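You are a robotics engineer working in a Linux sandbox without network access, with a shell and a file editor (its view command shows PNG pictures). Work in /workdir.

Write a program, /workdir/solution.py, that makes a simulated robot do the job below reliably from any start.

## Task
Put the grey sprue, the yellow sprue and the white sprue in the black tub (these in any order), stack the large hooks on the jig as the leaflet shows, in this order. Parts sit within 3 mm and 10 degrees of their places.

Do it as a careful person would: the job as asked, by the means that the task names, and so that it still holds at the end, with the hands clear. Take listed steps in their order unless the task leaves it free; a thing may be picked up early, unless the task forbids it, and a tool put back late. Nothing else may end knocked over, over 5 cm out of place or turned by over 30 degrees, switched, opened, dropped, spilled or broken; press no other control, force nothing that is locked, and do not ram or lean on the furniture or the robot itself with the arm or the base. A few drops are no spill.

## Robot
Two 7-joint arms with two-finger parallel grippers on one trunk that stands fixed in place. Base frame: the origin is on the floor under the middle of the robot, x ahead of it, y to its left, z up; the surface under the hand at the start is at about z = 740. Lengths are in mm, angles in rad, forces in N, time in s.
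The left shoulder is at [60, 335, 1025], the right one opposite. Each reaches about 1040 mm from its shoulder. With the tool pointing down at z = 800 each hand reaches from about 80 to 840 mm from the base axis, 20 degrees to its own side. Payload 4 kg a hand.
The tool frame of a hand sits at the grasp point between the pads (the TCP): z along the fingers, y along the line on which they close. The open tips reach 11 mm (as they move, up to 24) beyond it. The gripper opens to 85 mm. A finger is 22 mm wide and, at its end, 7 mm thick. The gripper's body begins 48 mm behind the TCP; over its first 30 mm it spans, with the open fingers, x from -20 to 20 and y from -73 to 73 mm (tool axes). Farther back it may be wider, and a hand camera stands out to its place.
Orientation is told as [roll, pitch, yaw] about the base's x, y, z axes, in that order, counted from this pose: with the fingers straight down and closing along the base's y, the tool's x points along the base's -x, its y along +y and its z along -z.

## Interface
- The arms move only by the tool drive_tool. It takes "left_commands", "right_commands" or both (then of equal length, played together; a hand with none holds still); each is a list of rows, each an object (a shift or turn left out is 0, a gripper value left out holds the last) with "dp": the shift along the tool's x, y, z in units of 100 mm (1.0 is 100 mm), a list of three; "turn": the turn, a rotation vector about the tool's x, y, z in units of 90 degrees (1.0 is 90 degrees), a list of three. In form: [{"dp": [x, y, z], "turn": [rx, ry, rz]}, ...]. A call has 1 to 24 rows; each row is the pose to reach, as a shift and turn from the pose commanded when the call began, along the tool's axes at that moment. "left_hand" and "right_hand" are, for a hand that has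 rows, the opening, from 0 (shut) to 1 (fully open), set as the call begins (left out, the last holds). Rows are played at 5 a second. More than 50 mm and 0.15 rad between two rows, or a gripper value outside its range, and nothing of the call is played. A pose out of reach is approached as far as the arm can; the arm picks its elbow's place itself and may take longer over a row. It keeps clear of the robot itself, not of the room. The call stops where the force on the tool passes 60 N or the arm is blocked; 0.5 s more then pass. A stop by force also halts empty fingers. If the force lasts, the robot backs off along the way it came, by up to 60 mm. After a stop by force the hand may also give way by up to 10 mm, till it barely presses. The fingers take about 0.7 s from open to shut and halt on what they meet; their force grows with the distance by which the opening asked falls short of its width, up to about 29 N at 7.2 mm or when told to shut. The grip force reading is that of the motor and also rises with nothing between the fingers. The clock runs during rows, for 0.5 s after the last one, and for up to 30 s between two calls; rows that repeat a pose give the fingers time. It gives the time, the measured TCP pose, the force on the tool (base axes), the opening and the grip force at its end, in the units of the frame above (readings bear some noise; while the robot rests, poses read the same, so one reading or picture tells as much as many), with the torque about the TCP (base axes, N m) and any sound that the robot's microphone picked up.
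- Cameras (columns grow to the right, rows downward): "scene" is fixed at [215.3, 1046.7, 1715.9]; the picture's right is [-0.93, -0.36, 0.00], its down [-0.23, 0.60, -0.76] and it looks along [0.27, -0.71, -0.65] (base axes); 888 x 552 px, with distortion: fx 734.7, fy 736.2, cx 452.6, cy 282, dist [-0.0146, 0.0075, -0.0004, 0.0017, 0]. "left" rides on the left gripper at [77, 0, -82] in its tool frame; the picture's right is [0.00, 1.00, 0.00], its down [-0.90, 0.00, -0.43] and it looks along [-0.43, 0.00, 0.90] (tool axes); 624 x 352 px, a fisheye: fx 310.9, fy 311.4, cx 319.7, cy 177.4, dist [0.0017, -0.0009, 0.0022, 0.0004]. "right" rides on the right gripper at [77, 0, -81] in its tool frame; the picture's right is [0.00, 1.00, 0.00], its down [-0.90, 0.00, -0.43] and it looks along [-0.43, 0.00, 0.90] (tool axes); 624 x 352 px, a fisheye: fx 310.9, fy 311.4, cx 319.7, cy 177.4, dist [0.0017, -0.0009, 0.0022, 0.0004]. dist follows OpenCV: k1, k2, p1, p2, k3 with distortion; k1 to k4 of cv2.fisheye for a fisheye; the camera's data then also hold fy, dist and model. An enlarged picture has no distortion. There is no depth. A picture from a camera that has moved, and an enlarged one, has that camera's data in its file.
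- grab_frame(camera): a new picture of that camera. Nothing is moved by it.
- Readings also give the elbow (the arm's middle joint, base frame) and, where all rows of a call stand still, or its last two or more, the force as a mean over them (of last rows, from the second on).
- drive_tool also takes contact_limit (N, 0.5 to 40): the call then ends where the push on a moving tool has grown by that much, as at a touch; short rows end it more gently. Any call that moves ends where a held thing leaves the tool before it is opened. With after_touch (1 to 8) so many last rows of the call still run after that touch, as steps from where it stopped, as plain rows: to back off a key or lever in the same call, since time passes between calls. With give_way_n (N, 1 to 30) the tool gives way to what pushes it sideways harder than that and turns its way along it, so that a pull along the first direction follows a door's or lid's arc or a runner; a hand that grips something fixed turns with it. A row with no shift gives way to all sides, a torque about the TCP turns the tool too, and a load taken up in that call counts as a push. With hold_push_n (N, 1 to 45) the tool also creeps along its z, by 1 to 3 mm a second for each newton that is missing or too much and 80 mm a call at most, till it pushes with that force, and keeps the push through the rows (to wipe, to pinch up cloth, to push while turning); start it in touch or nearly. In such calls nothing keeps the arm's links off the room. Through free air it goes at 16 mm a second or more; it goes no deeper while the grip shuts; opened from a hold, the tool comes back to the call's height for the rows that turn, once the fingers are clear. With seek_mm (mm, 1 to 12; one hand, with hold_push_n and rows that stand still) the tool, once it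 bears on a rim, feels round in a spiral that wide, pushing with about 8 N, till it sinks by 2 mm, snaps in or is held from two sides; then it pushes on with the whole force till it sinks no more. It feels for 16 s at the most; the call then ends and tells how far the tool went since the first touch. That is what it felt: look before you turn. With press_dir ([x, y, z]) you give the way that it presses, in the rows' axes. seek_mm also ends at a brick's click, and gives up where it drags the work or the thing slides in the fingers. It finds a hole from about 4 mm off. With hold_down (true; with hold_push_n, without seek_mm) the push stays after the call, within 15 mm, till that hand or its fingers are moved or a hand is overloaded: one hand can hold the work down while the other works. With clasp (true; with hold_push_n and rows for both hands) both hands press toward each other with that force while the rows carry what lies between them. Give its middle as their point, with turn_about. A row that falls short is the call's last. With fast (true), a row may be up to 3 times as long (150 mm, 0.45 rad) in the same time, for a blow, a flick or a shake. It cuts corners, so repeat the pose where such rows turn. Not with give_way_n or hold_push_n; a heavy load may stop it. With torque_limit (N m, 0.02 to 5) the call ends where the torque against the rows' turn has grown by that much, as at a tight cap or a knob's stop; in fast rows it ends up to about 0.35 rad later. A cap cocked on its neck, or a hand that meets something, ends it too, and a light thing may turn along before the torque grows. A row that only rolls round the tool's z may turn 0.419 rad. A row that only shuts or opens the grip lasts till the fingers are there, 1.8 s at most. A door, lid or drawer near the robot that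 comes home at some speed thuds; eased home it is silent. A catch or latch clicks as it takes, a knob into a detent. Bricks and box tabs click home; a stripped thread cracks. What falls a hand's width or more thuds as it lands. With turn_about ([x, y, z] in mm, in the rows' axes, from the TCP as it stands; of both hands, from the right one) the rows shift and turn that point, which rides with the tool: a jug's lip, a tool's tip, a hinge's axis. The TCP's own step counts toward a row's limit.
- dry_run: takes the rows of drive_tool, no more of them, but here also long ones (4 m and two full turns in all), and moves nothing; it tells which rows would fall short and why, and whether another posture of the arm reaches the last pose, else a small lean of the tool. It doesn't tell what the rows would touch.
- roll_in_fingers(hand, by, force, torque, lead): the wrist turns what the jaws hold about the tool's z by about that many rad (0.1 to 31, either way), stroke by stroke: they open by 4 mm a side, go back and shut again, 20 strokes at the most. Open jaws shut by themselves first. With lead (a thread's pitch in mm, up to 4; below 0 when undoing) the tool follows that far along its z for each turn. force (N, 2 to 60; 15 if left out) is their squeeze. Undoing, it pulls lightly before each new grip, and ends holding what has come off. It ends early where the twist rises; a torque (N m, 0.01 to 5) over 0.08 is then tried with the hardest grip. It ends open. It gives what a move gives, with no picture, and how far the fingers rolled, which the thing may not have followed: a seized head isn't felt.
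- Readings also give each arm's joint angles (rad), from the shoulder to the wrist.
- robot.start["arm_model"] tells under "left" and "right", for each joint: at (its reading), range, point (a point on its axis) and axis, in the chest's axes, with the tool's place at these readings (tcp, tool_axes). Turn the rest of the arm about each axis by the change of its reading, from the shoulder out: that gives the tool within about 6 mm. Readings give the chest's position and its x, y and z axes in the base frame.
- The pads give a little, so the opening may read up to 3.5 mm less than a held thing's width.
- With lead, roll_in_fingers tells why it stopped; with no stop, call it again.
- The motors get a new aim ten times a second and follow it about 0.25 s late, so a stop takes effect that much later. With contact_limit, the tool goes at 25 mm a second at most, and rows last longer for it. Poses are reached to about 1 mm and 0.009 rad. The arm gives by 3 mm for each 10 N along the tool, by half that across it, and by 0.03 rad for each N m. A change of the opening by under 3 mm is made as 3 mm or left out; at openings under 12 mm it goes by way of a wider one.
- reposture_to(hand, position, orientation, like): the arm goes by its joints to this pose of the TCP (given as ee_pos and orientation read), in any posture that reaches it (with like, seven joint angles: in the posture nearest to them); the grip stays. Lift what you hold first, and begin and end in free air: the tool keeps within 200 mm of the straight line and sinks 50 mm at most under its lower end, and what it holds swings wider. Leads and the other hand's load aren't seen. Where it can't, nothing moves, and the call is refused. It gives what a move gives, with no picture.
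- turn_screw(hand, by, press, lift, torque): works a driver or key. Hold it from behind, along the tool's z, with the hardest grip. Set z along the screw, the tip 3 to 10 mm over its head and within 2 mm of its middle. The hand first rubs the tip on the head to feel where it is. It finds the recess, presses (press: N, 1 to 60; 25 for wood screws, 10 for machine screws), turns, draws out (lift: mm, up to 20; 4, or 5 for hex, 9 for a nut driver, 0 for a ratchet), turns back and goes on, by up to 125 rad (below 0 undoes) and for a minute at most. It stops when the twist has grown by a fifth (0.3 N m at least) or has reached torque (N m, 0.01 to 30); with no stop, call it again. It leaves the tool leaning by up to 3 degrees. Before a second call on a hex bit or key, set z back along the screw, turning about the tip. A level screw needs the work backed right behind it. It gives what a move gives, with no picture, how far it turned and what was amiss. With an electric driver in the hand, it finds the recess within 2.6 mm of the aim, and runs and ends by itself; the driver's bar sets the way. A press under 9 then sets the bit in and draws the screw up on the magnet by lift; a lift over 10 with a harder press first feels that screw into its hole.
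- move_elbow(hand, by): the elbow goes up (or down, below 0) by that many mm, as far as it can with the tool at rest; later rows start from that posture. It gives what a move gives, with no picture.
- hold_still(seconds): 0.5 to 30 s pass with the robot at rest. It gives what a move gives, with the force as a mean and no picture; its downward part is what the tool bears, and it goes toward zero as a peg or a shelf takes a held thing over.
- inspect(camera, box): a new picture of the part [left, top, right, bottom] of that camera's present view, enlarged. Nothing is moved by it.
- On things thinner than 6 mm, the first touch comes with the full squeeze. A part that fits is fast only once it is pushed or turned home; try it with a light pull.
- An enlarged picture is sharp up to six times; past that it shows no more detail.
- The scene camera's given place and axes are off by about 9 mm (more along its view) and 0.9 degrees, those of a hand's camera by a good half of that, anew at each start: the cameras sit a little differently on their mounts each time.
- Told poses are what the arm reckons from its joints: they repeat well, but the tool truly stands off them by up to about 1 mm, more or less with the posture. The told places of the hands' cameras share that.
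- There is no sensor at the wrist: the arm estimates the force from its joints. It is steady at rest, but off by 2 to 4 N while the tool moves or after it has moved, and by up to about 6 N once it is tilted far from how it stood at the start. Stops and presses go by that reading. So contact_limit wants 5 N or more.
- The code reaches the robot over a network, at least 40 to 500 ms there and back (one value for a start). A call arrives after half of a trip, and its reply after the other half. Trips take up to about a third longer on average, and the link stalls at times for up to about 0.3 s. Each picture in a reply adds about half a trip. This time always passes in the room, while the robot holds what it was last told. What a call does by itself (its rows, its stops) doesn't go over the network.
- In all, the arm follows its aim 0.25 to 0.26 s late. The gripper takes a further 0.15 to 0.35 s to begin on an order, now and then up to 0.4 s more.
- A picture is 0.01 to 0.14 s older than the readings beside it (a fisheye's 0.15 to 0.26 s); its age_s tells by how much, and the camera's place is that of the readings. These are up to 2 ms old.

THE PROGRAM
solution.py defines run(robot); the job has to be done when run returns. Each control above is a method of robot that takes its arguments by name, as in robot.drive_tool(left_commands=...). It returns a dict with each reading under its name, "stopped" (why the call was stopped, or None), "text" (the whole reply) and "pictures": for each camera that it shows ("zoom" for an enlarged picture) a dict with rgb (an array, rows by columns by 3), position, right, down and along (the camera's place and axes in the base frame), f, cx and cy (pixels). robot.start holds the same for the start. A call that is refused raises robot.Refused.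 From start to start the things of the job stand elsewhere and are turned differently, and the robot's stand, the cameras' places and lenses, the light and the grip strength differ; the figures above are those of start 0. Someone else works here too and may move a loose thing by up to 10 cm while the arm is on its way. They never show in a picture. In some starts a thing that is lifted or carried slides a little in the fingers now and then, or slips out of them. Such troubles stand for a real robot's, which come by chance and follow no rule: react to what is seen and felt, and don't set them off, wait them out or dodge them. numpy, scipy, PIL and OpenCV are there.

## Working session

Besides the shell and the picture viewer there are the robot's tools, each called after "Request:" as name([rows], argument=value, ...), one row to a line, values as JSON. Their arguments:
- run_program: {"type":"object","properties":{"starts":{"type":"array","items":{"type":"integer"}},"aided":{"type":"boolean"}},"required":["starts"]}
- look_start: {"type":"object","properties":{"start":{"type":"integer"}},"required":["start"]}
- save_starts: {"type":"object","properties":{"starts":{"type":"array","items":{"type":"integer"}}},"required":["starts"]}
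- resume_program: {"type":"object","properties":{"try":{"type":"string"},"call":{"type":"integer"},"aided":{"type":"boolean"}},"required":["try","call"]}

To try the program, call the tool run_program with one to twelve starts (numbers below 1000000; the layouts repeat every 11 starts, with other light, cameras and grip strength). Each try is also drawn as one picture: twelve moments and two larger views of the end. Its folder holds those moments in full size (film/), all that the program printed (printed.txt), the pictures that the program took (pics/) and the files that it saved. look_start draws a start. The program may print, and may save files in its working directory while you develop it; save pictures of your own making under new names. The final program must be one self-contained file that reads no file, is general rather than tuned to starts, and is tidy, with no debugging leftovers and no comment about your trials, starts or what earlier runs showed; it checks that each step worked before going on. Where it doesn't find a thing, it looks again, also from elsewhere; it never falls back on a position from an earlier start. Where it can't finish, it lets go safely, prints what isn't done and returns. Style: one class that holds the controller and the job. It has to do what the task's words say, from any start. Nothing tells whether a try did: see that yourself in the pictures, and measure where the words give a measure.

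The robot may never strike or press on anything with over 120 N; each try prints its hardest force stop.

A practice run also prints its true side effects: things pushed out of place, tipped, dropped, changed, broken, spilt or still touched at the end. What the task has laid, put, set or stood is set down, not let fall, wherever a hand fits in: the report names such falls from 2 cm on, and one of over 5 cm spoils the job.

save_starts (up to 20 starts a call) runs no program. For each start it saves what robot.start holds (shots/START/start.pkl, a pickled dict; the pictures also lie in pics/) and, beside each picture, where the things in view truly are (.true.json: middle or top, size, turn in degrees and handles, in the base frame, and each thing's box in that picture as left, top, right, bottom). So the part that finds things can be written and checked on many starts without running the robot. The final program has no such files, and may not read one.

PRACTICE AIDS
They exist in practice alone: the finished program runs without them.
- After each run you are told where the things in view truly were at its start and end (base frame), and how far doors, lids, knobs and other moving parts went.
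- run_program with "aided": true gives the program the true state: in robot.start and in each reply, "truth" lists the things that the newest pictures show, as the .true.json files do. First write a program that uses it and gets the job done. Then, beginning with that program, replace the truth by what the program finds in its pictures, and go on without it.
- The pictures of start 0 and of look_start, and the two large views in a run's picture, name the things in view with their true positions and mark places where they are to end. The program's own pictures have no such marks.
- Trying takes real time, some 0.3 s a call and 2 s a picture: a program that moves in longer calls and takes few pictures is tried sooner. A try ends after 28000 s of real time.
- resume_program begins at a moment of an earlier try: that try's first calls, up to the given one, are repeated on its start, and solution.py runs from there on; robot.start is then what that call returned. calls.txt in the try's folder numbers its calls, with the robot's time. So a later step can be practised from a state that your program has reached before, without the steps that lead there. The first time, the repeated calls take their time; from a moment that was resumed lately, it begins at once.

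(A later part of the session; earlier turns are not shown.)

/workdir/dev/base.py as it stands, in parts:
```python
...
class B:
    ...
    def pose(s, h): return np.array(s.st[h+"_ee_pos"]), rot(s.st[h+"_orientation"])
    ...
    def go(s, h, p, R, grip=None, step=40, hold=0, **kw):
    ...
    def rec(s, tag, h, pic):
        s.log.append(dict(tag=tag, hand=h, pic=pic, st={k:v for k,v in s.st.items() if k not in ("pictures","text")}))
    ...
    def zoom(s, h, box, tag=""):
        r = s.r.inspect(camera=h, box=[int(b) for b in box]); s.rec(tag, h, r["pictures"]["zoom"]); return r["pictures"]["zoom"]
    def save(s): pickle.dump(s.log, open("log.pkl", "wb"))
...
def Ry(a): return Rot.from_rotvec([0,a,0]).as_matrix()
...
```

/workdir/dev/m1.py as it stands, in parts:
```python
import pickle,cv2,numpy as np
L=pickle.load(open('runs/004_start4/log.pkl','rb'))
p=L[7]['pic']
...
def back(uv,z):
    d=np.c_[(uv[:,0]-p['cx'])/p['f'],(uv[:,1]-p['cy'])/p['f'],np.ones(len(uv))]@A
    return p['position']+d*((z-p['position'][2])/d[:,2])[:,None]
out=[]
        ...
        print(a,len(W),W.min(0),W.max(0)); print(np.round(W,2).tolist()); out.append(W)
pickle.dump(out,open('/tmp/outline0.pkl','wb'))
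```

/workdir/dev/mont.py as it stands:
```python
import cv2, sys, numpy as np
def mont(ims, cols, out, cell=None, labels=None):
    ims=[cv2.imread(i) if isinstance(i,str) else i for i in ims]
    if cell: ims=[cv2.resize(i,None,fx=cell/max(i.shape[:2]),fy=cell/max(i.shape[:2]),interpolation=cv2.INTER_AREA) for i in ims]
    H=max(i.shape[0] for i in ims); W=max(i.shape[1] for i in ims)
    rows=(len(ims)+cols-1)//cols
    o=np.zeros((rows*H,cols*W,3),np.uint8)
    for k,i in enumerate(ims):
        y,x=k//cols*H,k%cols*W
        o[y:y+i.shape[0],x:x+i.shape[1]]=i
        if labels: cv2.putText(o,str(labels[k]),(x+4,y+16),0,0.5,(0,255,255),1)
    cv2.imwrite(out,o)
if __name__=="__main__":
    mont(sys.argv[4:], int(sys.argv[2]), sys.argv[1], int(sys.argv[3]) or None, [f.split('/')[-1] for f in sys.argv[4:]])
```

View /tmp/a.png

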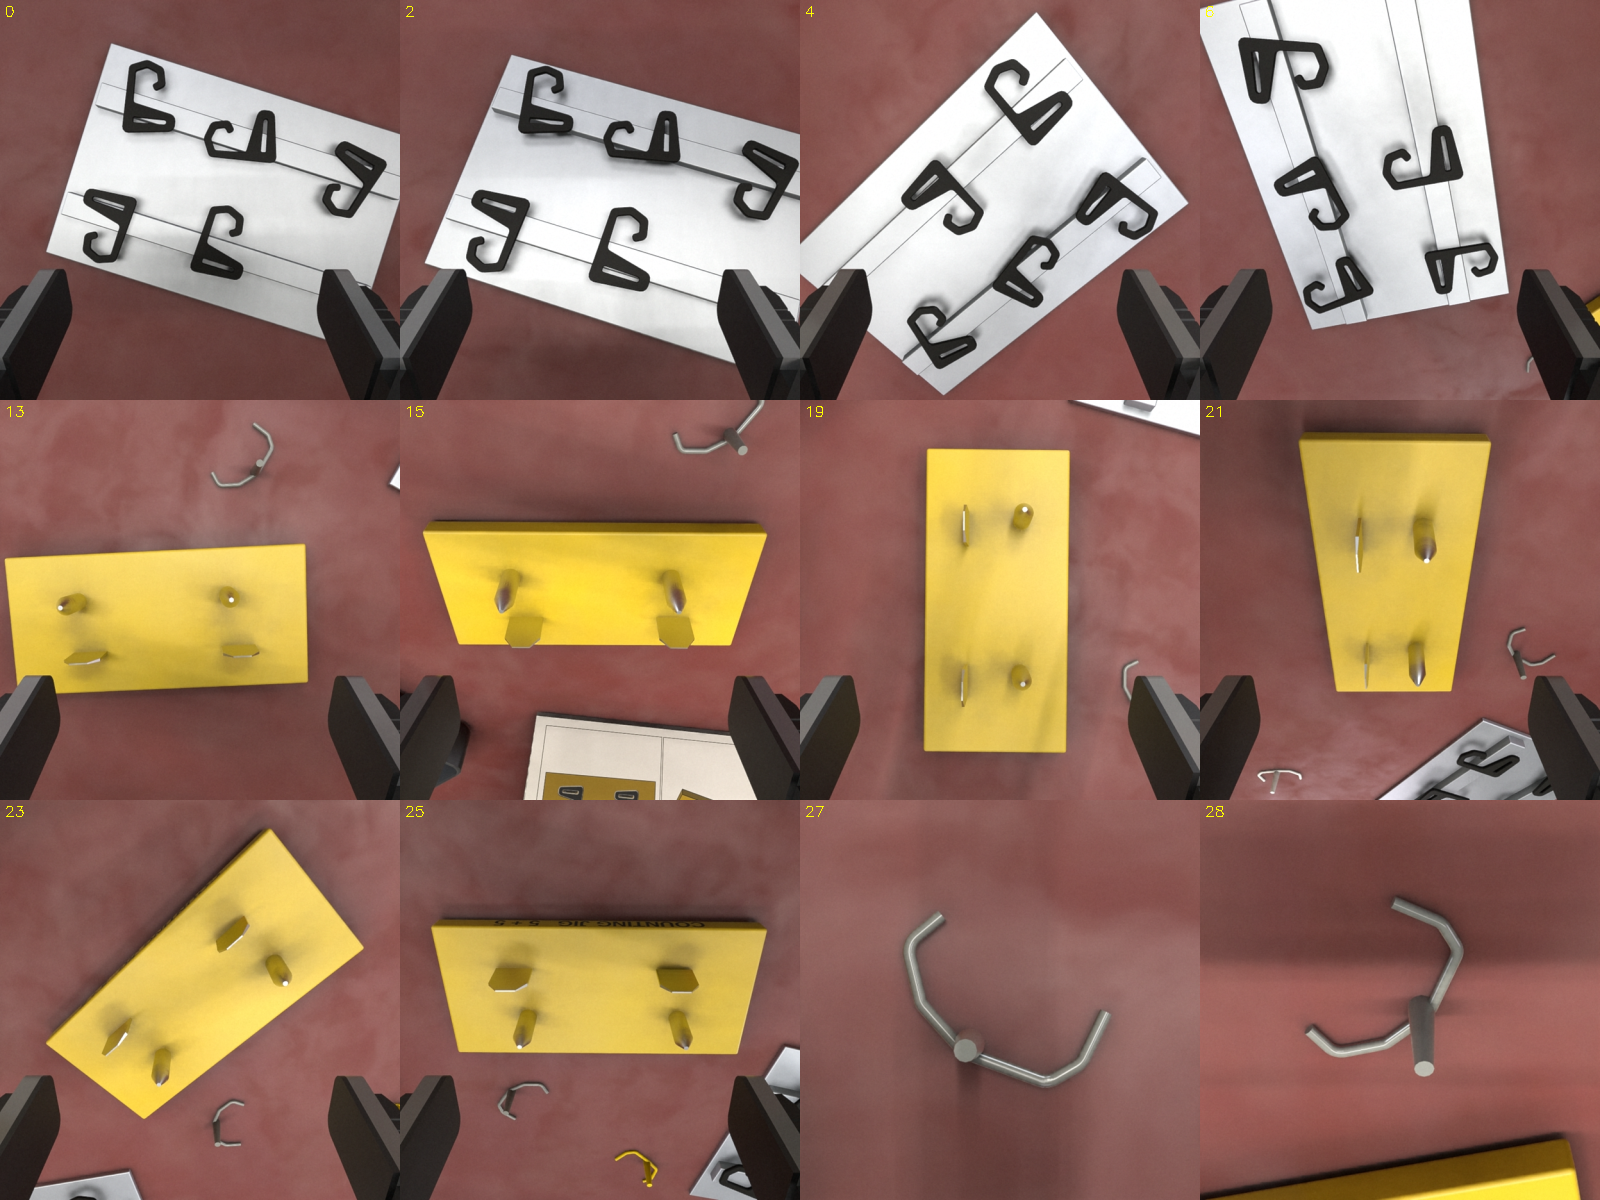

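```bash
cd /workdir; cat > dev/vis.py <<'EOF'
import numpy as np, cv2
from scipy.spatial.transform import Rotation as Rot
from scipy.ndimage import map_coordinates, gaussian_filter1d
R0 = np.diag([-1.0, 1.0, -1.0])
def rot(rpy): return Rot.from_euler("xyz", rpy).as_matrix() @ R0
def rv(w): return Rot.from_rotvec(w).as_matrix()
def Rz(a): return rv([0,0,a])
def axes(p):
    A=np.array([p['right'],p['down'],p['along']]).T
    u,s,v=np.linalg.svd(A); return u@v
def proj(p,C,A,X):
    c=(X-C)@A
    return np.c_[p['cx']+p['f']*c[:,0]/c[:,2], p['cy']+p['f']*c[:,1]/c[:,2]]
def resample(poly, step):
    P=np.vstack([poly,poly[:1]]); s=np.r_[0,np.cumsum(np.linalg.norm(np.diff(P,axis=0),axis=1))]
    t=np.linspace(0,s[-1],int(s[-1]/step),endpoint=False)
    return np.c_[np.interp(t,s,P[:,0]),np.interp(t,s,P[:,1])]
def normals(P, sign=1):
    T=np.roll(P,-1,0)-np.roll(P,1,0); T/=np.linalg.norm(T,axis=1)[:,None]
    area=np.sum(P[:,0]*np.roll(P[:,1],-1)-P[:,1]*np.roll(P[:,0],-1))
    return np.c_[T[:,1],-T[:,0]]*np.sign(area)*sign
def edges(img, uv, n, k, thr):
    t=np.arange(-k-2,k+2.01,0.5)
    S=uv[:,None,:]+t[None,:,None]*n[:,None,:]
    I=map_coordinates(img,[S[...,1],S[...,0]],order=1,mode='constant',cval=np.nan)
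    G=gaussian_filter1d(I,1.5,axis=1,order=1)*2
    ok=np.isfinite(G).all(1); G=np.nan_to_num(G)
    j=np.argmax(G[:,4:-4],1)+4; i=np.arange(len(uv))
    a,b,c=G[i,j-1],G[i,j],G[i,j+1]
    d=t[j]+0.5*np.clip(0.5*(a-c)/np.minimum(a-2*b+c,-1e-9),-1,1)
    return d, ok&(b>thr), b
EOF
cat > dev/m2.py <<'EOF'
import pickle,sys; sys.path.insert(0,'dev')
from vis import *
from scipy.optimize import least_squares
L=pickle.load(open('runs/004_start4/log.pkl','rb'))[:13]
o,_=pickle.load(open('/tmp/outline0.pkl','rb'))
c=(o.min(0)+o.max(0))/2; o=(o-c)*1.025
slot=(np.array([[-9.8,-17],[12.6,-17],[13.9,-16],[13.9,-14.5],[12.6,-13.5],[-9.8,-13.5]])-c)*1.025
loops=[resample(o,0.5),resample(slot,0.5)]
H=np.array([[487,456,-121],[454,377,177],[426,309,86],[522,273,-107],[534,365,73]],float); H[:,2]=np.radians(H[:,2])
imgs=[np.log(cv2.GaussianBlur(l['pic']['rgb'].astype(np.float32).mean(2),(0,0),0.6)+60) for l in L]
x=np.r_[np.zeros(6),H.ravel(),753.5,0,0,np.zeros(6*len(L))]
def cam(x,i):
    p=L[i]['pic']; A=axes(p); e=x[24+6*i:30+6*i]
    return p['position']+A@x[:3]+e[:3], rv(e[3:])@A@rv(x[3:6])
def pts(x,i,j,P,N):
    C,A=cam(x,i); hx,hy,a=x[6+3*j:9+3*j]; R=Rz(a)
    X=np.c_[P,np.zeros(len(P))]@R.T+[hx,hy,x[21]]; n=np.c_[N,np.zeros(len(P))]@R.T
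    v=C-X; f=(v*n).sum(1)/v[:,2]
    X[:,2]+=-np.sign(f)*1.3
    p=dict(L[i]['pic']); p['f']*=1+x[23]
    u=proj(p,C,A,X); tan=proj(p,C,A,X+0.1*np.c_[-n[:,1],n[:,0],0*f])-u; out=proj(p,C,A,X+0.1*n)-u
    m=np.c_[tan[:,1],-tan[:,0]]; m/=np.linalg.norm(m,axis=1)[:,None]; m*=np.sign((m*out).sum(1))[:,None]
    return u,m,(m*out).sum(1)/0.1
for it,k in enumerate((30,20,12,6,4,3,3,2,2)):
    P=np.vstack(loops); N=np.vstack([normals(loops[0]),normals(loops[1],-1)])
    obs=[]
    for i in range(len(L)):
        for j in range(5):
            u,m,s=pts(x,i,j,P,N)
            d,ok,_=edges(imgs[i],u,m,k,0.08)
            if it<3: ok[len(loops[0]):]=False
            if ok.sum()>250: obs.append((i,j,np.flatnonzero(ok),(u+d[:,None]*m)[ok],m[ok]))
    def res(x,sub=4):
        r=[]
        for i,j,id,q,m in obs:
            u,_,_=pts(x,i,j,P[id[::sub]],N[id[::sub]]); r.append(((q[::sub]-u)*m[::sub]).sum(1)-x[22])
        e=x[24:].reshape(-1,6)
        w=3 if it>2 else 30
        return np.concatenate(r+[(e[:,:3]/0.5*w).ravel(),(e[:,3:]/0.001*w).ravel(),[x[23]*3000]])
    for g in range(3):
        r=res(x); J=np.array([(res(x+np.eye(len(x))[a]*1e-5)-r)/1e-5 for a in range(len(x))]).T if g==0 else J
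        w=1/(1+(r/max(0.5,k/5))**2); w[-6*len(L)-1:]=1
        x=x-np.linalg.solve(J.T@(J*w[:,None])+1e-6*np.eye(len(x)),J.T@(w*r))
    print(it,len(obs),np.median(np.abs(r)),np.round(x[:3],2),np.round(x[3:6],4),np.round(x[21:24],4))
    if it>=2:
        acc=[[] for _ in P]
        for i,j,id,q,m in obs:
            if i<7: continue
            u,_,s=pts(x,i,j,P[id],N[id])
            for a,b in zip(id,(((q-u)*m).sum(1)-x[22])/s): acc[a].append(b)
        dn=np.array([np.median(a) if a else 0 for a in acc])
        P=P+N*dn[:,None]; n0=len(loops[0])
        loops=[resample(gaussian_filter1d(Q,0.6,axis=0,mode='wrap'),0.5) for Q in (P[:n0],P[n0:])]
print(np.round(x[6:21].reshape(-1,3)*[1,1,57.3],2)); print(np.round(x[24:].reshape(-1,6)*[1,1,1,1000,1000,1000],2))
print([(l.min(0),l.max(0)) for l in loops])
pickle.dump((x,loops),open('/tmp/ba.pkl','wb'))
im=np.full((1200,1000,3),255,np.uint8)
for l in loops:
    q=cv2.approxPolyDP(l.astype(np.float32),0.1,True)[:,0]; print(len(q),np.round(q.astype(float),2).tolist())
    for a in l: cv2.circle(im,(int(500+20*a[0]),int(600-20*a[1])),2,(0,0,255),-1)
    cv2.polylines(im,[np.int32(q*[20,-20]+[500,600])],True,(0,0,0))
cv2.imwrite('/tmp/a.png',im)
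EOF
time python3 dev/m2.py
```

```text
0 41 0.5353505124165959 [ 0.52 -0.35 -4.61] [ 0.0024  0.0073 -0.0058] [ 7.538941e+02 -9.405000e-01 -3.000000e-04]
1 41 0.36751773538095395 [ 0.62 -0.35 -4.26] [ 0.0024  0.0068 -0.006 ] [ 7.538653e+02 -8.279000e-01  5.000000e-04]
2 41 0.3515065350339165 [ 0.63 -0.36 -4.31] [ 0.0023  0.0068 -0.006 ] [ 7.538551e+02 -8.040000e-01  5.000000e-04]
3 41 0.1888457496979214 [ 0.81 -0.44 -4.31] [ 0.0019  0.0059 -0.005 ] [ 7.539728e+02 -6.303000e-01  2.000000e-04]
4 41 0.16452009078965113 [ 0.8  -0.47 -4.38] [ 0.0018  0.0059 -0.0049] [ 7.539819e+02 -5.810000e-01  0.000000e+00]
5 41 0.16240530166804756 [ 0.79 -0.46 -4.33] [ 0.0018  0.006  -0.0051] [ 7.539429e+02 -5.654000e-01  0.000000e+00]
6 41 0.1615332672498858 [ 0.79 -0.46 -4.32] [ 0.0018  0.006  -0.0051] [ 7.539365e+02 -5.591000e-01 -0.000000e+00]
7 41 0.15835556657835576 [ 0.79 -0.46 -4.29] [ 0.0018  0.006  -0.0053] [ 7.539235e+02 -5.556000e-01 -0.000000e+00]
8 41 0.16111506778424145 [ 0.79 -0.45 -4.28] [ 0.0018  0.006  -0.0053] [ 7.539346e+02 -5.531000e-01 -0.000000e+00]
[[ 486.79  456.48 -121.34]
 [ 453.41  377.04  176.79]
 [ 425.88  309.79   86.01]
 [ 521.83  273.93 -107.18]
 [ 533.68  365.34   73.12]]
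[[-0.19 -0.23 -0.2  -0.34  0.22 -0.4 ]
 [ 0.11  0.24  0.26  0.41 -0.27 -0.38]
 [ 0.07 -0.08 -0.01 -0.15 -0.03 -0.11]
 [-0.38  0.22 -0.2   0.2   0.37  0.29]
 [ 0.1  -0.08 -0.   -0.01 -0.08  0.14]
 [-0.07 -0.15  0.11 -0.08  0.08  0.29]
 [ 0.07  0.17 -0.03  0.29 -0.05  0.44]
 [ 0.09 -0.03 -0.12 -0.02 -0.06 -0.02]
 [-0.01  0.16  0.22  0.09  0.13 -0.04]
 [ 0.09 -0.   -0.08 -0.   -0.06 -0.04]
 [ 0.03 -0.03  0.05  0.03 -0.02 -0.02]
 [-0.13 -0.07  0.06 -0.04  0.08 -0.04]
 [ 0.22 -0.11 -0.07 -0.08 -0.13 -0.02]]
[(array([-19.49527775, -27.28581673]), array([19.48041784, 27.2432025 ])), (array([-11.762182  , -19.40227097]), array([ 12.68581857, -15.6084656 ]))]
58 [[16.97, -23.68], [18.39, -22.27], [18.87, -21.4], [19.35, -19.46], [19.46, -15.95], [19.03, -14.0], [17.47, -12.06], [15.17, -11.08], [-10.65, -4.9], [-11.93, -4.13], [-12.47, -3.3], [-12.73, -1.82], [-12.54, 16.71], [-12.44, 17.71], [-11.98, 18.59], [-11.16, 19.16], [-5.6, 21.44], [-4.62, 21.65], [-3.16, 21.39], [1.87, 19.14], [2.71, 18.59], [3.47, 17.31], [4.31, 12.89], [3.99, 11.95], [3.64, 11.6], [1.94, 10.53], [1.2, 9.87], [0.83, 8.95], [0.87, 8.45], [1.24, 7.52], [2.06, 6.27], [2.88, 5.71], [3.86, 5.59], [4.82, 5.9], [8.28, 7.9], [9.38, 8.93], [9.99, 10.3], [10.06, 11.79], [8.65, 20.19], [8.09, 21.59], [7.14, 22.74], [5.87, 23.55], [-2.01, 26.78], [-3.96, 27.23], [-5.45, 27.15], [-6.9, 26.74], [-14.85, 23.7], [-16.18, 23.01], [-16.9, 22.32], [-17.41, 21.46], [-17.77, 19.49], [-19.5, -22.56], [-19.15, -24.52], [-18.73, -25.42], [-17.26, -26.78], [-15.32, -27.24], [-14.32, -27.26], [14.6, -24.47]]
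19 [[-11.76, -17.01], [-11.72, -18.52], [-11.52, -18.98], [-11.11, -19.28], [-10.62, -19.39], [11.06, -19.34], [12.03, -19.06], [12.4, -18.73], [12.69, -17.78], [12.57, -17.29], [11.95, -16.5], [10.49, -16.16], [5.98, -16.21], [4.98, -16.08], [3.99, -16.21], [2.01, -15.91], [-10.59, -15.61], [-11.08, -15.73], [-11.46, -16.06]]
real	0m6.592s
user	0m7.664s
sys	0m0.112s
```

```bash
cd /workdir; cat > dev/m3.py <<'EOF'
import pickle,sys; sys.path.insert(0,'dev')
from vis import *
from mont import mont
from scipy.optimize import least_squares
L=pickle.load(open('runs/004_start4/log.pkl','rb'))[13:27]
mount=pickle.load(open('/tmp/ba.pkl','rb'))[0][:6]
def chan(rgb):
    f=rgb.astype(np.float32); return cv2.GaussianBlur(np.log(f[...,1]+40)-np.log(f[...,2]+40),(0,0),0.6)
imgs=[chan(l['pic']['rgb']) for l in L]
t=np.linspace(-1,1,60)
P=np.vstack([np.c_[t*86,0*t+42.5],np.c_[t*86,0*t-42.5],np.c_[0*t+90,t*38][::2],np.c_[0*t-90,t*38][::2]])
N=np.vstack([np.tile([0,1],(60,1)),np.tile([0,-1],(60,1)),np.tile([1,0],(30,1)),np.tile([-1,0],(30,1))]).astype(float)
# x: jig x,y,yaw,z(top), thick, r, bias, + per view pair
x=np.r_[651,105,np.radians(104),752,12,1.0,0,np.zeros(6*7)]
def cam(x,i):
    p=L[i]['pic']; A=axes(p); e=x[7+6*(i//2):13+6*(i//2)]
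    return p['position']+A@mount[:3]+e[:3], rv(e[3:])@A@rv(mount[3:6])
def pts(x,i,P,N):
    C,A=cam(x,i); R=Rz(x[2]); r=x[5]
    X=np.c_[P-N*r,np.zeros(len(P))]@R.T+[x[0],x[1],x[3]-r]; n=np.c_[N,np.zeros(len(P))]@R.T
    v=C-X; f=(v*n).sum(1)/v[:,2]
    X[:,2]-=(f>0)*(x[4]-2*r)
    p=L[i]['pic']
    tn=np.c_[-n[:,1],n[:,0],0*f]; o=np.cross(tn,C-X); o/=np.linalg.norm(o,axis=1)[:,None]; o*=np.sign((o*n).sum(1))[:,None]
    X=X+o*r
    u=proj(p,C,A,X); tan=proj(p,C,A,X+0.1*tn)-u; out=proj(p,C,A,X+0.1*o)-u
    m=np.c_[tan[:,1],-tan[:,0]]; m/=np.linalg.norm(m,axis=1)[:,None]; m*=np.sign((m*out).sum(1))[:,None]
    return u,m,f
for it,k in enumerate((15,8,4,3,2,2)):
    obs=[]
    for i in range(len(L)):
        u,m,f=pts(x,i,P,N); d,ok,_=edges(-imgs[i],u,m,k,0.05)
        obs.append((i,np.flatnonzero(ok),(u+d[:,None]*m)[ok],m[ok]))
    def res(x):
        r=[((q-pts(x,i,P[id],N[id])[0])*m).sum(1)-x[6] for i,id,q,m in obs]
        e=x[7:].reshape(-1,6)
        return np.concatenate(r+[(e[:,:3]/0.4).ravel(),(e[:,3:]/0.0005).ravel()])
    s=least_squares(res,x,loss='soft_l1',f_scale=0.3,x_scale='jac'); x=s.x
    print(it,np.median(np.abs(s.fun)),np.round(x[:7]*[1,1,57.3,1,1,1,1],2))
print(np.round(x[7:].reshape(-1,6)*[1,1,1,1000,1000,1000],2))
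for i,id,q,m in obs:
    u,_,f=pts(x,i,P[id],N[id]); r=((q-u)*m).sum(1)
    print(i,[ (np.round(np.median(r[s]),2),'b' if np.median(f[s])>0 else 't') for s in [(N[id]==n).all(1) for n in ([0,1],[0,-1],[1,0],[-1,0])] if s.sum()>3])
# triangulate by hand-picked points refined by centroid
pickle.dump((x,[cam(x,i) for i in range(len(L))]),open('/tmp/jig.pkl','wb'))
ims=[]
for i in range(0,len(L)):
    C,A=cam(x,i); R=Rz(x[2]); g=np.arange(-25,25,0.08)
    if i%2==0: continue
    for z in (782,784):
        U,V=np.meshgrid(g*0.6+45,-g); W=np.c_[U.ravel(),V.ravel(),0*U.ravel()]@R.T+[x[0],x[1],z]
        u=proj(L[i]['pic'],C,A,W).astype(np.float32).reshape(*U.shape,2)
        ims.append(cv2.remap(L[i]['pic']['rgb'][:,:,::-1],u[...,0],u[...,1],cv2.INTER_LINEAR))
a=[np.mean(ims[k::2],0).astype(np.uint8) for k in (0,1)]
mont(a,2,'/tmp/a.png')
EOF
time python3 dev/m3.py
```

```text
0 0.17653008334677123 [650.89 105.24 103.7  757.75  15.74   5.56   0.81]
1 0.17024669317710317 [650.89 105.24 103.7  757.68  15.63   5.45   0.79]
2 0.1802611901505594 [650.9  105.27 103.72 757.03  14.99   4.63   0.77]
3 0.1857840407608886 [650.9  105.27 103.72 756.99  14.94   4.58   0.78]
4 0.17729765646095447 [6.5090e+02 1.0527e+02 1.0372e+02 7.5674e+02 1.4580e+01 4.2300e+00
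 7.4000e-01]
5 0.17812689823903038 [6.5090e+02 1.0527e+02 1.0372e+02 7.5667e+02 1.4490e+01 4.1500e+00
 7.4000e-01]
[[-0.34 -0.65 -0.28  0.01  0.05 -0.16]
 [ 0.58  0.11  0.32  0.06  0.01 -0.03]
 [ 0.1  -0.03  0.05 -0.02 -0.03 -0.08]
 [-0.    0.02  0.06  0.04  0.02  1.21]
 [-0.22 -0.98 -0.79  5.61  0.38 -2.13]
 [ 2.44  1.59  0.39 -6.56  7.38  3.84]
 [-0.15  0.05 -0.16  0.36 -0.09  0.06]]
0 [(np.float64(0.68), 't'), (np.float64(0.67), 't'), (np.float64(0.83), 't'), (np.float64(0.79), 't')]
1 []
2 [(np.float64(0.81), 'b'), (np.float64(0.62), 't'), (np.float64(0.8), 't'), (np.float64(0.71), 't')]
3 [(np.float64(0.98), 't'), (np.float64(0.67), 't')]
4 [(np.float64(0.58), 'b'), (np.float64(0.76), 't'), (np.float64(0.48), 't'), (np.float64(0.85), 't')]
5 [(np.float64(0.7), 'b'), (np.float64(-0.02), 't'), (np.float64(0.98), 't')]
6 [(np.float64(0.75), 't'), (np.float64(0.63), 't'), (np.float64(0.81), 't'), (np.float64(0.81), 't')]
7 [(np.float64(0.64), 't')]
8 [(np.float64(0.55), 't'), (np.float64(1.47), 't'), (np.float64(1.26), 't'), (np.float64(0.54), 'b')]
9 [(np.float64(1.43), 't'), (np.float64(0.77), 't'), (np.float64(0.41), 't')]
10 [(np.float64(0.54), 't'), (np.float64(0.22), 'b'), (np.float64(1.28), 't'), (np.float64(1.32), 't')]
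11 [(np.float64(0.25), 't'), (np.float64(-2.63), 'b'), (np.float64(0.81), 't')]
12 [(np.float64(1.06), 't'), (np.float64(1.11), 'b'), (np.float64(0.85), 't'), (np.float64(0.64), 't')]
13 [(np.float64(0.69), 't'), (np.float64(0.42), 't')]
real	0m7.212s
user	0m12.793s
sys	0m0.195s
```

View /tmp/a.png

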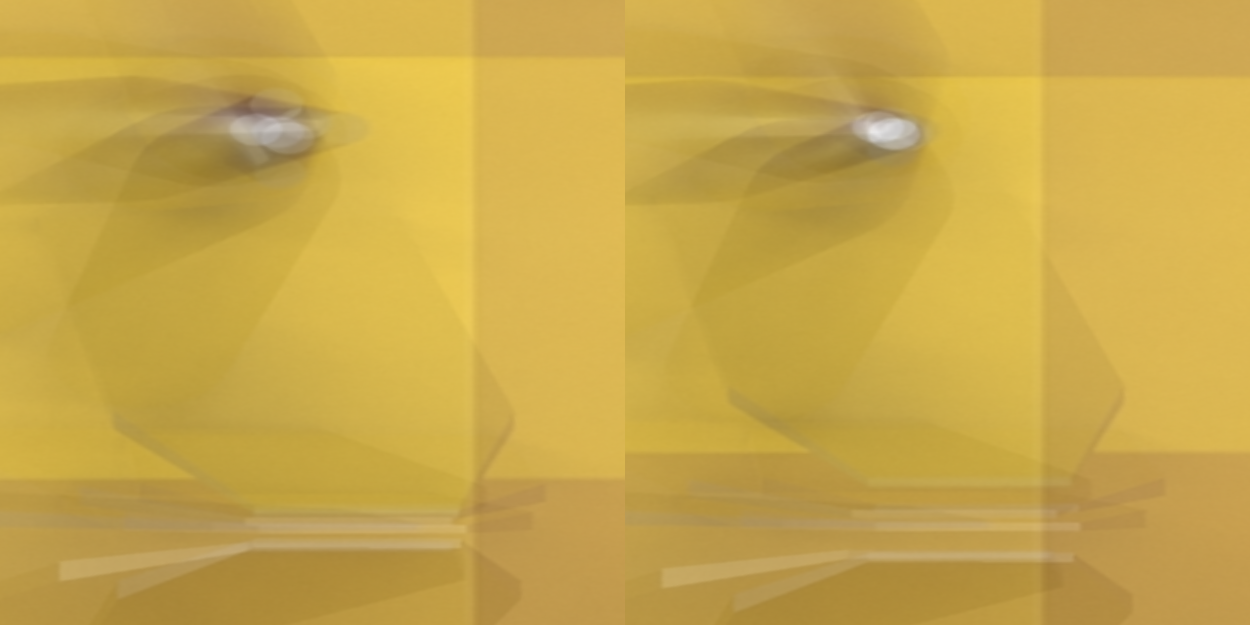

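```bash
cd /workdir; cat > dev/m4.py <<'EOF'
import pickle,sys; sys.path.insert(0,'dev')
from vis import *
from mont import mont
from scipy.optimize import least_squares
L=pickle.load(open('runs/004_start4/log.pkl','rb'))
mount=pickle.load(open('/tmp/ba.pkl','rb'))[0][:6]
def cam(i):
    p=L[i]['pic']; A=axes(p); return p['position']+A@mount[:3], A@rv(mount[3:6])
F={'pin':{16:(301.5,341.5),18:(377,281),20:(416.5,323),22:(410.5,411.5),24:(393.5,449),26:(322,508)},
'b+':{16:(340,503),18:(229,483),20:(138,398),22:(171,427),24:(154,316),26:(212,255)},
'b-':{16:(261,503),18:(175,431),20:(139,312),22:(169,382),24:(209,270),26:(301,255.5)},
's-':{16:(213,464),18:(143,377),20:(144,256),22:(170,315),24:(246,214),26:(357,225)},
's+':{16:(371,461),20:(143,426),26:(181,227)},
'f-':{16:(199,365),18:(138,316),20:(159,228),22:(177,215),24:(269,146),26:(379,154)},
}
R=Rz(np.radians(103.72))
for n,o in F.items():
    def res(X): return np.concatenate([proj(L[i]['pic'],*cam(i),X[None])[0]-np.array(u)+0.5 for i,u in o.items()])
    s=least_squares(res,[640,150,770.]); print(n,np.round((s.x-[650.9,105.27,0])@R,2),np.round(s.fun,1))
ims=[]
for i,(x,y) in ((15,(440,150)),(21,(440,20)),(25,(460,160)),(25,(440,350)),(23,(400,20)),(24,(0,0))):
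    ims.append(cv2.resize(L[i]['pic']['rgb'][y:y+80,x:x+140,::-1],None,fx=4,fy=4,interpolation=cv2.INTER_CUBIC))
mont(ims,3,'/tmp/a.png')
print(L[21]['pic']['rgb'][42:78,300].tolist())
print(L[25]['pic']['rgb'][385:400,300].tolist())
EOF
time python3 dev/m4.py
```

```text
pin [ 42.63  14.44 784.7 ] [ 0.4  0.8 -0.2  0.8  1.8 -0.6 -0.7 -0.1  1.9 -0.3 -1.3 -1.1]
b+ [ 52.78 -17.37 779.62] [-0.   0.9 -0.6  0.7  2.2 -0.5 -0.7  0.3  1.8  0.8 -1.  -2.1]
b- [ 42.78 -17.3  779.79] [-0.   1.1 -0.3  0.3  2.4 -0.4 -1.5 -0.4  1.2 -0.1 -1.5 -0.8]
s- [ 37.59 -17.43 772.73] [-0.1  0.2 -0.6  1.3  2.3 -0.4 -2.1 -0.5  1.8  0.5 -1.3 -0.6]
s+ [ 57.98 -17.21 772.65] [-0.1  2.3  3.8 -0.6 -0.7 -2.4]
f- [ 37.77 -17.34 754.06] [-1.2  0.5 -1.3  1.   1.3  2.5 -0.7 -1.7  1.1 -0.  -0.6  0.7]
[[74, 51, 47], [71, 50, 46], [69, 48, 45], [69, 48, 45], [70, 49, 46], [69, 49, 46], [65, 45, 41], [60, 41, 37], [60, 41, 29], [81, 61, 32], [102, 78, 34], [99, 72, 21], [95, 69, 16], [100, 75, 20], [101, 76, 22], [99, 74, 20], [97, 72, 18], [98, 74, 19], [101, 76, 21], [106, 79, 20], [125, 97, 28], [158, 129, 49], [181, 152, 63], [194, 164, 69], [206, 174, 75], [214, 183, 84], [215, 184, 87], [212, 183, 83], [208, 178, 78], [207, 176, 76], [208, 178, 76], [208, 178, 76], [210, 178, 78], [213, 183, 81], [212, 183, 82], [211, 182, 82]]
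[[233, 202, 93], [236, 206, 96], [236, 205, 95], [235, 203, 93], [237, 204, 96], [237, 205, 93], [235, 204, 91], [236, 204, 91], [235, 201, 97], [196, 161, 82], [130, 93, 51], [119, 80, 64], [121, 81, 76], [125, 83, 81], [125, 82, 80]]
real	0m0.498s
user	0m0.617s
sys	0m0.071s
```

View /tmp/a.png

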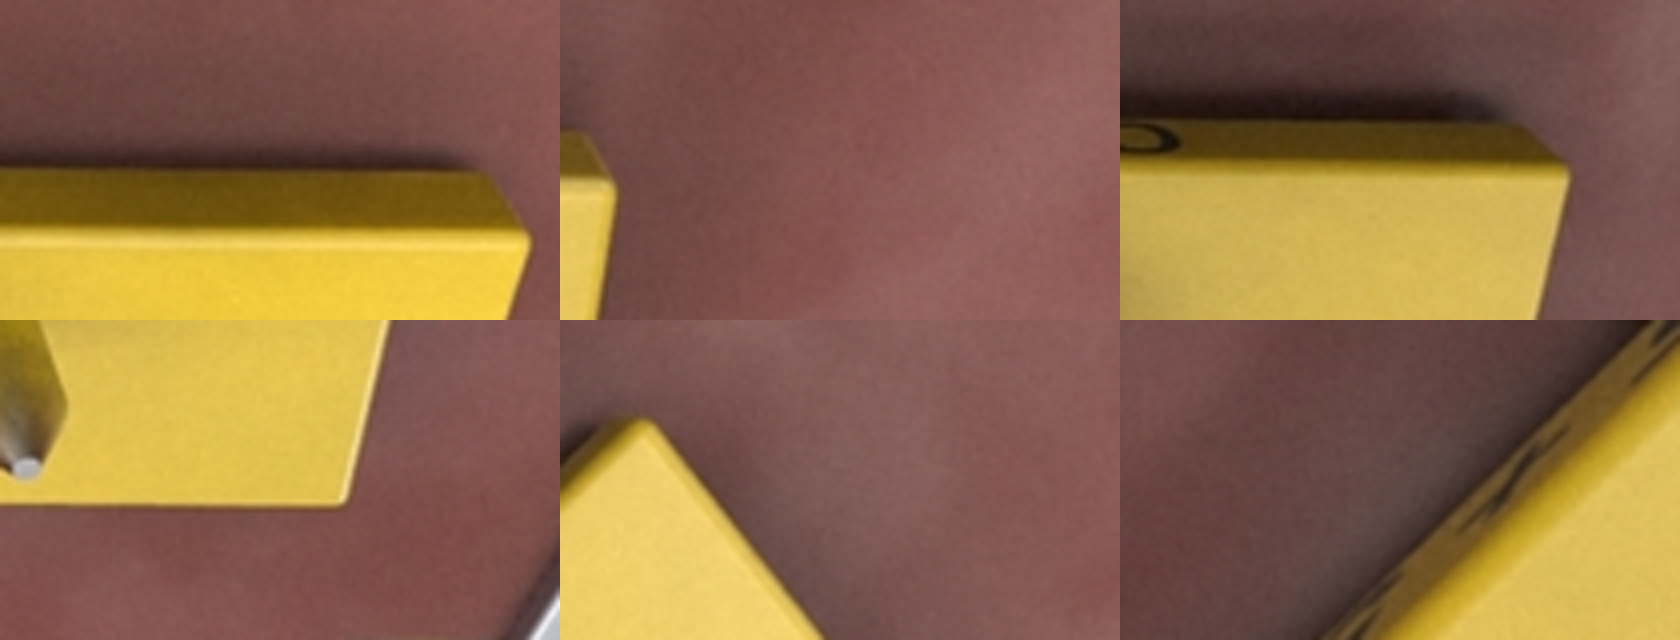

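```bash
cd /workdir; cat > dev/e3.py <<'EOF'
def run(robot):
    b = B(robot); h="left"
    b.go("right", [400,-400,1000], rot([0,0,-0.5]))
    cmd=list(b.pose(h))
    def mv(p,R,n=None,tag="",**kw):
        p0,Q=cmd; p=np.array(p,float)
        d=Q.T@(p-p0); w=Rot.from_matrix(Q.T@R).as_rotvec()
        n=n or int(max(1,np.ceil(np.linalg.norm(d)/40),np.ceil(np.linalg.norm(w)/0.14)))
        rows=[{"dp": list(d*k/n/100), "turn": list(w*k/n/(np.pi/2))} for k in range(1, n+1)]
        r=robot.drive_tool(left_commands=rows,**kw); b.st.update(r); cmd[:]=[p,R]
        p1,R1=b.pose(h)
        print(tag,np.round(p,1),np.round(p1-p,1),np.round(1000*Rot.from_matrix(R1@R.T).as_rotvec()),r["stopped"],r["time_s"],r["left_ft_force"])
        return r
    A=rot([0,0,1.5]); Bq=rot([0,0,2.2])
    for i in range(3):
        mv([520,230,900],A,tag="A"); mv([600,300,880],Bq,tag="B")
    for i in range(3):
        mv([600,300,830],Bq,tag="dn"); mv([600,300,815],Bq,n=2,tag="dn15"); mv([600,300,805],Bq,n=4,tag="dn10");mv([600,300,880],Bq,tag="up")
    for i in range(4): mv([600+i,300,880],Bq,tag="1mm")
    for i in range(4): mv([603,300+0.5*i,880-3*i],Bq,tag=".5/3")
    for i in range(5): mv([603,301.5,871],Rz(0.004*i)@Bq,tag="yaw4")
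    for i in range(3): mv([603,301.5,871],Ry(0.02*i)@Rz(0.016)@Bq,tag="pit20")
    for i in range(4): mv([603,301.5,861-10*i],Bq,n=2,tag="cl",contact_limit=6)
    S=robot.start["pictures"]["scene"]
    def sproj(X):
        c=np.array([S["right"],S["down"],S["along"]])@(X-S["position"]); return np.array([S["cx"]+S["f"]*c[0]/c[2],S["cy"]+S["f"]*c[1]/c[2]])
    for yaw,pitch in ((41,0),(131,0),(221,0),(131,-35)):
        R=Rz(np.radians(yaw))@Ry(np.radians(pitch))@R0
        mv([600,250,850],R,tag="pose")
        u=sproj(np.array([600,250,850])-R[:,2]*90)
        r=robot.inspect(camera="scene",box=[int(u[0]-130),int(u[1]-110),int(u[0]+130),int(u[1]+110)]); b.rec("hand",h,r["pictures"]["zoom"])
    R=rot([0,0,np.pi/2])
    for g in (1.0,0.79,0.65,0.46,0.2,0.0):
        mv([600,240,790],R,n=5,left_hand=g,tag="over")
        b.zoom(h,[150,150,490,352],"fingers")
        r=mv([600,240,740],R,n=12,contact_limit=5,tag="touch %.2f w %.1f"%(g,b.st["left_width"]))
        r=robot.hold_still(seconds=0.6); print("   ",r["left_ee_pos"],r["left_ft_force"],r["left_width"]); b.st.update(r); cmd[:]=b.pose(h)
    mv([600,240,790],R,n=5)
    b.save()
EOF
cat dev/base.py dev/e3.py > solution.py
```

```text
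(no output)
```

Request:
run_program(starts=[4], aided=true)

```text
start 4: the program crashed; ended at 64 s after 48 calls; force stops 0; side effects: none; picture: runs/005_start4/film.png
truly, at the start (base frame, mm): grey sprue middle [546.0, 138.0, 751.0], turned -29.0 degrees; black tub top [837.0, -50.0, 744.0], turned -124.0 degrees; yellow sprue middle [493.0, 30.0, 751.0], turned -126.0 degrees; white sprue middle [706.0, 370.0, 751.0], turned -158.0 degrees; counting jig middle [651.0, 105.0, 762.0], turned 104.0 degrees; large hook middle [487.0, 456.0, 753.0], turned -121.0 degrees; large hook middle [454.0, 377.0, 753.0], turned 177.0 degrees; large hook middle [426.0, 309.0, 753.0], turned 86.0 degrees; large hook middle [522.0, 273.0, 753.0], turned -107.0 degrees; large hook middle [534.0, 365.0, 753.0], turned 73.0 degrees; large hook middle [515.0, -59.0, 753.0], turned -14.0 degrees; large hook middle [513.0, -141.0, 753.0], turned -7.0 degrees; large hook middle [512.0, -226.0, 753.0], turned -23.0 degrees; large hook middle [589.0, -73.0, 753.0], turned 157.0 degrees; large hook middle [597.0, -143.0, 753.0], turned 6.0 degrees; cooling board middle [499.0, 372.0, 746.0], turned -107.0 degrees
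truly, at the end (base frame, mm): grey sprue middle [546.0, 138.0, 751.0], turned -29.0 degrees; black tub top [837.0, -50.0, 744.0], turned -124.0 degrees; yellow sprue middle [493.0, 30.0, 751.0], turned -126.0 degrees; white sprue middle [706.0, 370.0, 751.0], turned -158.0 degrees; counting jig middle [651.0, 105.0, 762.0], turned 104.0 degrees; large hook middle [487.0, 456.0, 753.0], turned -121.0 degrees; large hook middle [454.0, 377.0, 753.0], turned 177.0 degrees; large hook middle [426.0, 309.0, 753.0], turned 86.0 degrees; large hook middle [522.0, 273.0, 753.0], turned -107.0 degrees; large hook middle [534.0, 365.0, 753.0], turned 73.0 degrees; large hook middle [515.0, -59.0, 753.0], turned -14.0 degrees; large hook middle [513.0, -141.0, 753.0], turned -7.0 degrees; large hook middle [512.0, -226.0, 753.0], turned -23.0 degrees; large hook middle [589.0, -73.0, 753.0], turned 157.0 degrees; large hook middle [597.0, -143.0, 753.0], turned 6.0 degrees; cooling board middle [499.0, 372.0, 746.0], turned -107.0 degrees
 35.2 [-1.3, -0.4, 0.7]
1mm [603. 300. 880.] [-0.1  0.2 -0.3] [-1.  2.  1.] None 36.0 [-2.2, -0.5, 0.0]
.5/3 [603. 300. 880.] [ 0.   0.2 -0.2] [-1.  2.  1.] None 36.9 [-2.2, -0.5, 0.0]
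.5/3 [603.  300.5 877. ] [-0.4  0.5 -0.1] [-1.  2.  1.] None 37.7 [-1.1, -1.5, 0.4]
.5/3 [603. 301. 874.] [-0.2 -0.7 -0.1] [-1.  2.  1.] None 38.5 [-0.5, -0.7, -0.3]
.5/3 [603.  301.5 871. ] [-0.5  0.  -0.4] [-1.  2.  1.] None 39.4 [0.1, -0.6, -0.9]
yaw4 [603.  301.5 871. ] [-0.6 -0.1 -0.2] [-1.  2.  1.] None 40.4 [0.1, -0.5, -0.7]
yaw4 [603.  301.5 871. ] [-0.6 -0.1 -0.2] [-1.  2. -3.] None 41.3 [0.1, -0.5, -0.9]
yaw4 [603.  301.5 871. ] [-0.6 -0.1 -0.3] [-1.  2.  2.] None 42.1 [-0.3, -0.8, -0.3]
yaw4 [603.  301.5 871. ] [-0.5 -0.1 -0.2] [-1.  2. -2.] None 42.9 [-0.3, -0.8, -0.2]
yaw4 [603.  301.5 871. ] [-0.6 -0.1 -0.3] [-1.  2.  3.] None 43.8 [-0.4, -1.3, -0.5]
pit20 [603.  301.5 871. ] [-0.5 -0.1 -0.1] [-1.  2.  3.] None 44.6 [-0.4, -1.2, -0.6]
pit20 [603.  301.5 871. ] [-0.5  0.4  0.8] [-0. -0.  2.] None 45.6 [-0.6, -0.5, 0.6]
pit20 [603.  301.5 871. ] [-0.4  0.3  0. ] [-4.  1.  2.] None 46.4 [0.1, -0.4, 1.6]
cl [603.  301.5 861. ] [-0.4  0.  -0.1] [0. 3. 4.] None 47.4 [0.4, 1.3, 1.7]
cl [603.  301.5 851. ] [-0.5  0.1 -0.3] [0. 3. 4.] None 48.5 [0.3, 0.3, 1.1]
cl [603.  301.5 841. ] [ 0.2 -0.1  0.2] [0. 3. 4.] None 49.5 [2.1, 0.5, -0.6]
cl [603.  301.5 831. ] [-0.4  0.1 -0.1] [-0.  4.  4.] None 50.5 [-1.0, -0.4, 0.5]
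pose [600. 250. 850.] [-0.2  0.1  0.3] [-1. -3. -4.] None 53.4 [0.1, -0.1, 2.1]
pose [600. 250. 850.] [-0.5  0.1  0.1] [ 0. -4.  6.] None 56.6 [-0.6, 0.5, -0.2]
pose [600. 250. 850.] [0.2 0.2 0. ] [-3.  0.  0.] None 59.9 [-1.3, 0.6, 0.2]
pose [600. 250. 850.] [0.1 0.3 0.5] [-2.  3.  2.] None 63.1 [0.9, 0.9, 0.8]
Traceback (most recent call last):
  File "solution.py", line 75, in run
    mv([600,240,790],R,n=5,left_hand=g,tag="over")
    ~~^^^^^^^^^^^^^^^^^^^^^^^^^^^^^^^^^^^^^^^^^^^^
  File "solution.py", line 51, in mv
    r=robot.drive_tool(left_commands=rows,**kw); b.st.update(r); cmd[:]=[p,R]
Refused: row 1 steps farther than a row can; nothing moved
```

```bash
cd /workdir; head -24 runs/005_start4/printed.txt | cut -c1-110; python3 dev/mont.py /tmp/a.png 2 0 runs/005_start4/pics/*zoom.png; sed -i 's/^    R=rot(\[0,0,np.pi\/2\])$/    R=rot([0,0,np.pi\/2]); mv([600,240,830],R)/' dev/e3.py; python3 - <<'EOF'
s=open('/workdir/dev/e3.py').read()
a=s.index('    A=rot([0,0,1.5])'); b=s.index('    R=rot([0,0,np.pi/2]); mv')
s=s[:a]+'    mv([600,240,950],rot([0,0,1]))\n'+s[b:]
open('/workdir/dev/e4.py','w').write(s)
EOF
cat dev/base.py dev/e4.py > solution.py
```

```text
go right [ 400 -400 1000] err [-0.6 -0.1 -0.4] [ 0.0045 -0.0002 -0.001 ] None 2.4 [-0.506, 0.164, -0.342, 1.84
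A [520. 230. 900.] [-0.1  0.1 -0.4] [3. 4. 1.] None 5.2 [0.4, 0.5, 0.4]
B [600. 300. 880.] [0.  0.6 0. ] [2. 2. 1.] None 7.0 [-0.2, -0.6, 1.1]
A [520. 230. 900.] [-0.3  0.2  0.6] [ 1. -7. -1.] None 8.9 [0.7, 0.0, -0.6]
B [600. 300. 880.] [-0.4  0.5 -0.6] [-0.  4.  3.] None 10.7 [-0.1, 1.1, 0.8]
A [520. 230. 900.] [-0.5  0.2  0.4] [ 1. -5. -2.] None 12.6 [0.1, 0.8, 1.0]
B [600. 300. 880.] [-0.5  0.1 -0.3] [-2.  3.  4.] None 14.4 [0.3, 1.1, 0.3]
dn [600. 300. 830.] [-0.2 -0.1  0.1] [-1.  2.  1.] None 15.4 [-0.1, 1.5, -0.8]
dn15 [600. 300. 815.] [ 0.   0.  -0.1] [-1.  2.  1.] None 16.5 [-0.8, 0.1, 0.8]
dn10 [600. 300. 805.] [-0.2  0.2 -0.1] [-1.  2.  1.] None 17.9 [0.0, 1.0, 0.6]
up [600. 300. 880.] [0.  0.3 0. ] [-1.  2.  1.] None 19.7 [1.0, -1.1, 1.5]
dn [600. 300. 830.] [-0.8  0.4  0.2] [-1.  2.  1.] None 21.5 [-1.2, -0.3, 0.8]
dn15 [600. 300. 815.] [-0.7  0.1  0.5] [-1.  2.  1.] None 22.6 [-0.8, 0.1, -0.4]
dn10 [600. 300. 805.] [-0.5  0.2  0. ] [-1.  2.  1.] None 24.0 [0.0, -0.8, 1.0]
up [600. 300. 880.] [-0.4  0.2 -0.8] [-1.  2.  1.] None 25.8 [-1.4, 0.9, 0.5]
dn [600. 300. 830.] [ 0.   0.  -0.3] [-1.  2.  1.] None 26.9 [-0.1, -1.4, 0.0]
dn15 [600. 300. 815.] [-0.3 -0.2  0.2] [-1.  2.  1.] None 28.6 [0.9, -0.6, 1.2]
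dn10 [600. 300. 805.] [-0.2 -0.2  0. ] [-1.  2.  1.] None 30.1 [-0.7, 0.6, 0.8]
up [600. 300. 880.] [-0.2  0.4 -0.5] [-1.  2.  1.] None 31.9 [-2.0, -1.7, 0.5]
1mm [600. 300. 880.] [-0.1  0.3 -0.4] [-1.  2.  1.] None 33.5 [-2.0, -1.7, 0.5]
1mm [601. 300. 880.] [-0.1 -0.5  0.2] [-1.  2.  1.] None 34.3 [-1.4, -1.0, 0.3]
1mm [602. 300. 880.] [-0.4  0.3  0. ] [-1.  2.  1.] None 35.2 [-1.3, -0.4, 0.7]
1mm [603. 300. 880.] [-0.1  0.2 -0.3] [-1.  2.  1.] None 36.0 [-2.2, -0.5, 0.0]
.5/3 [603. 300. 880.] [ 0.   0.2 -0.2] [-1.  2.  1.] None 36.9 [-2.2, -0.5, 0.0]
```

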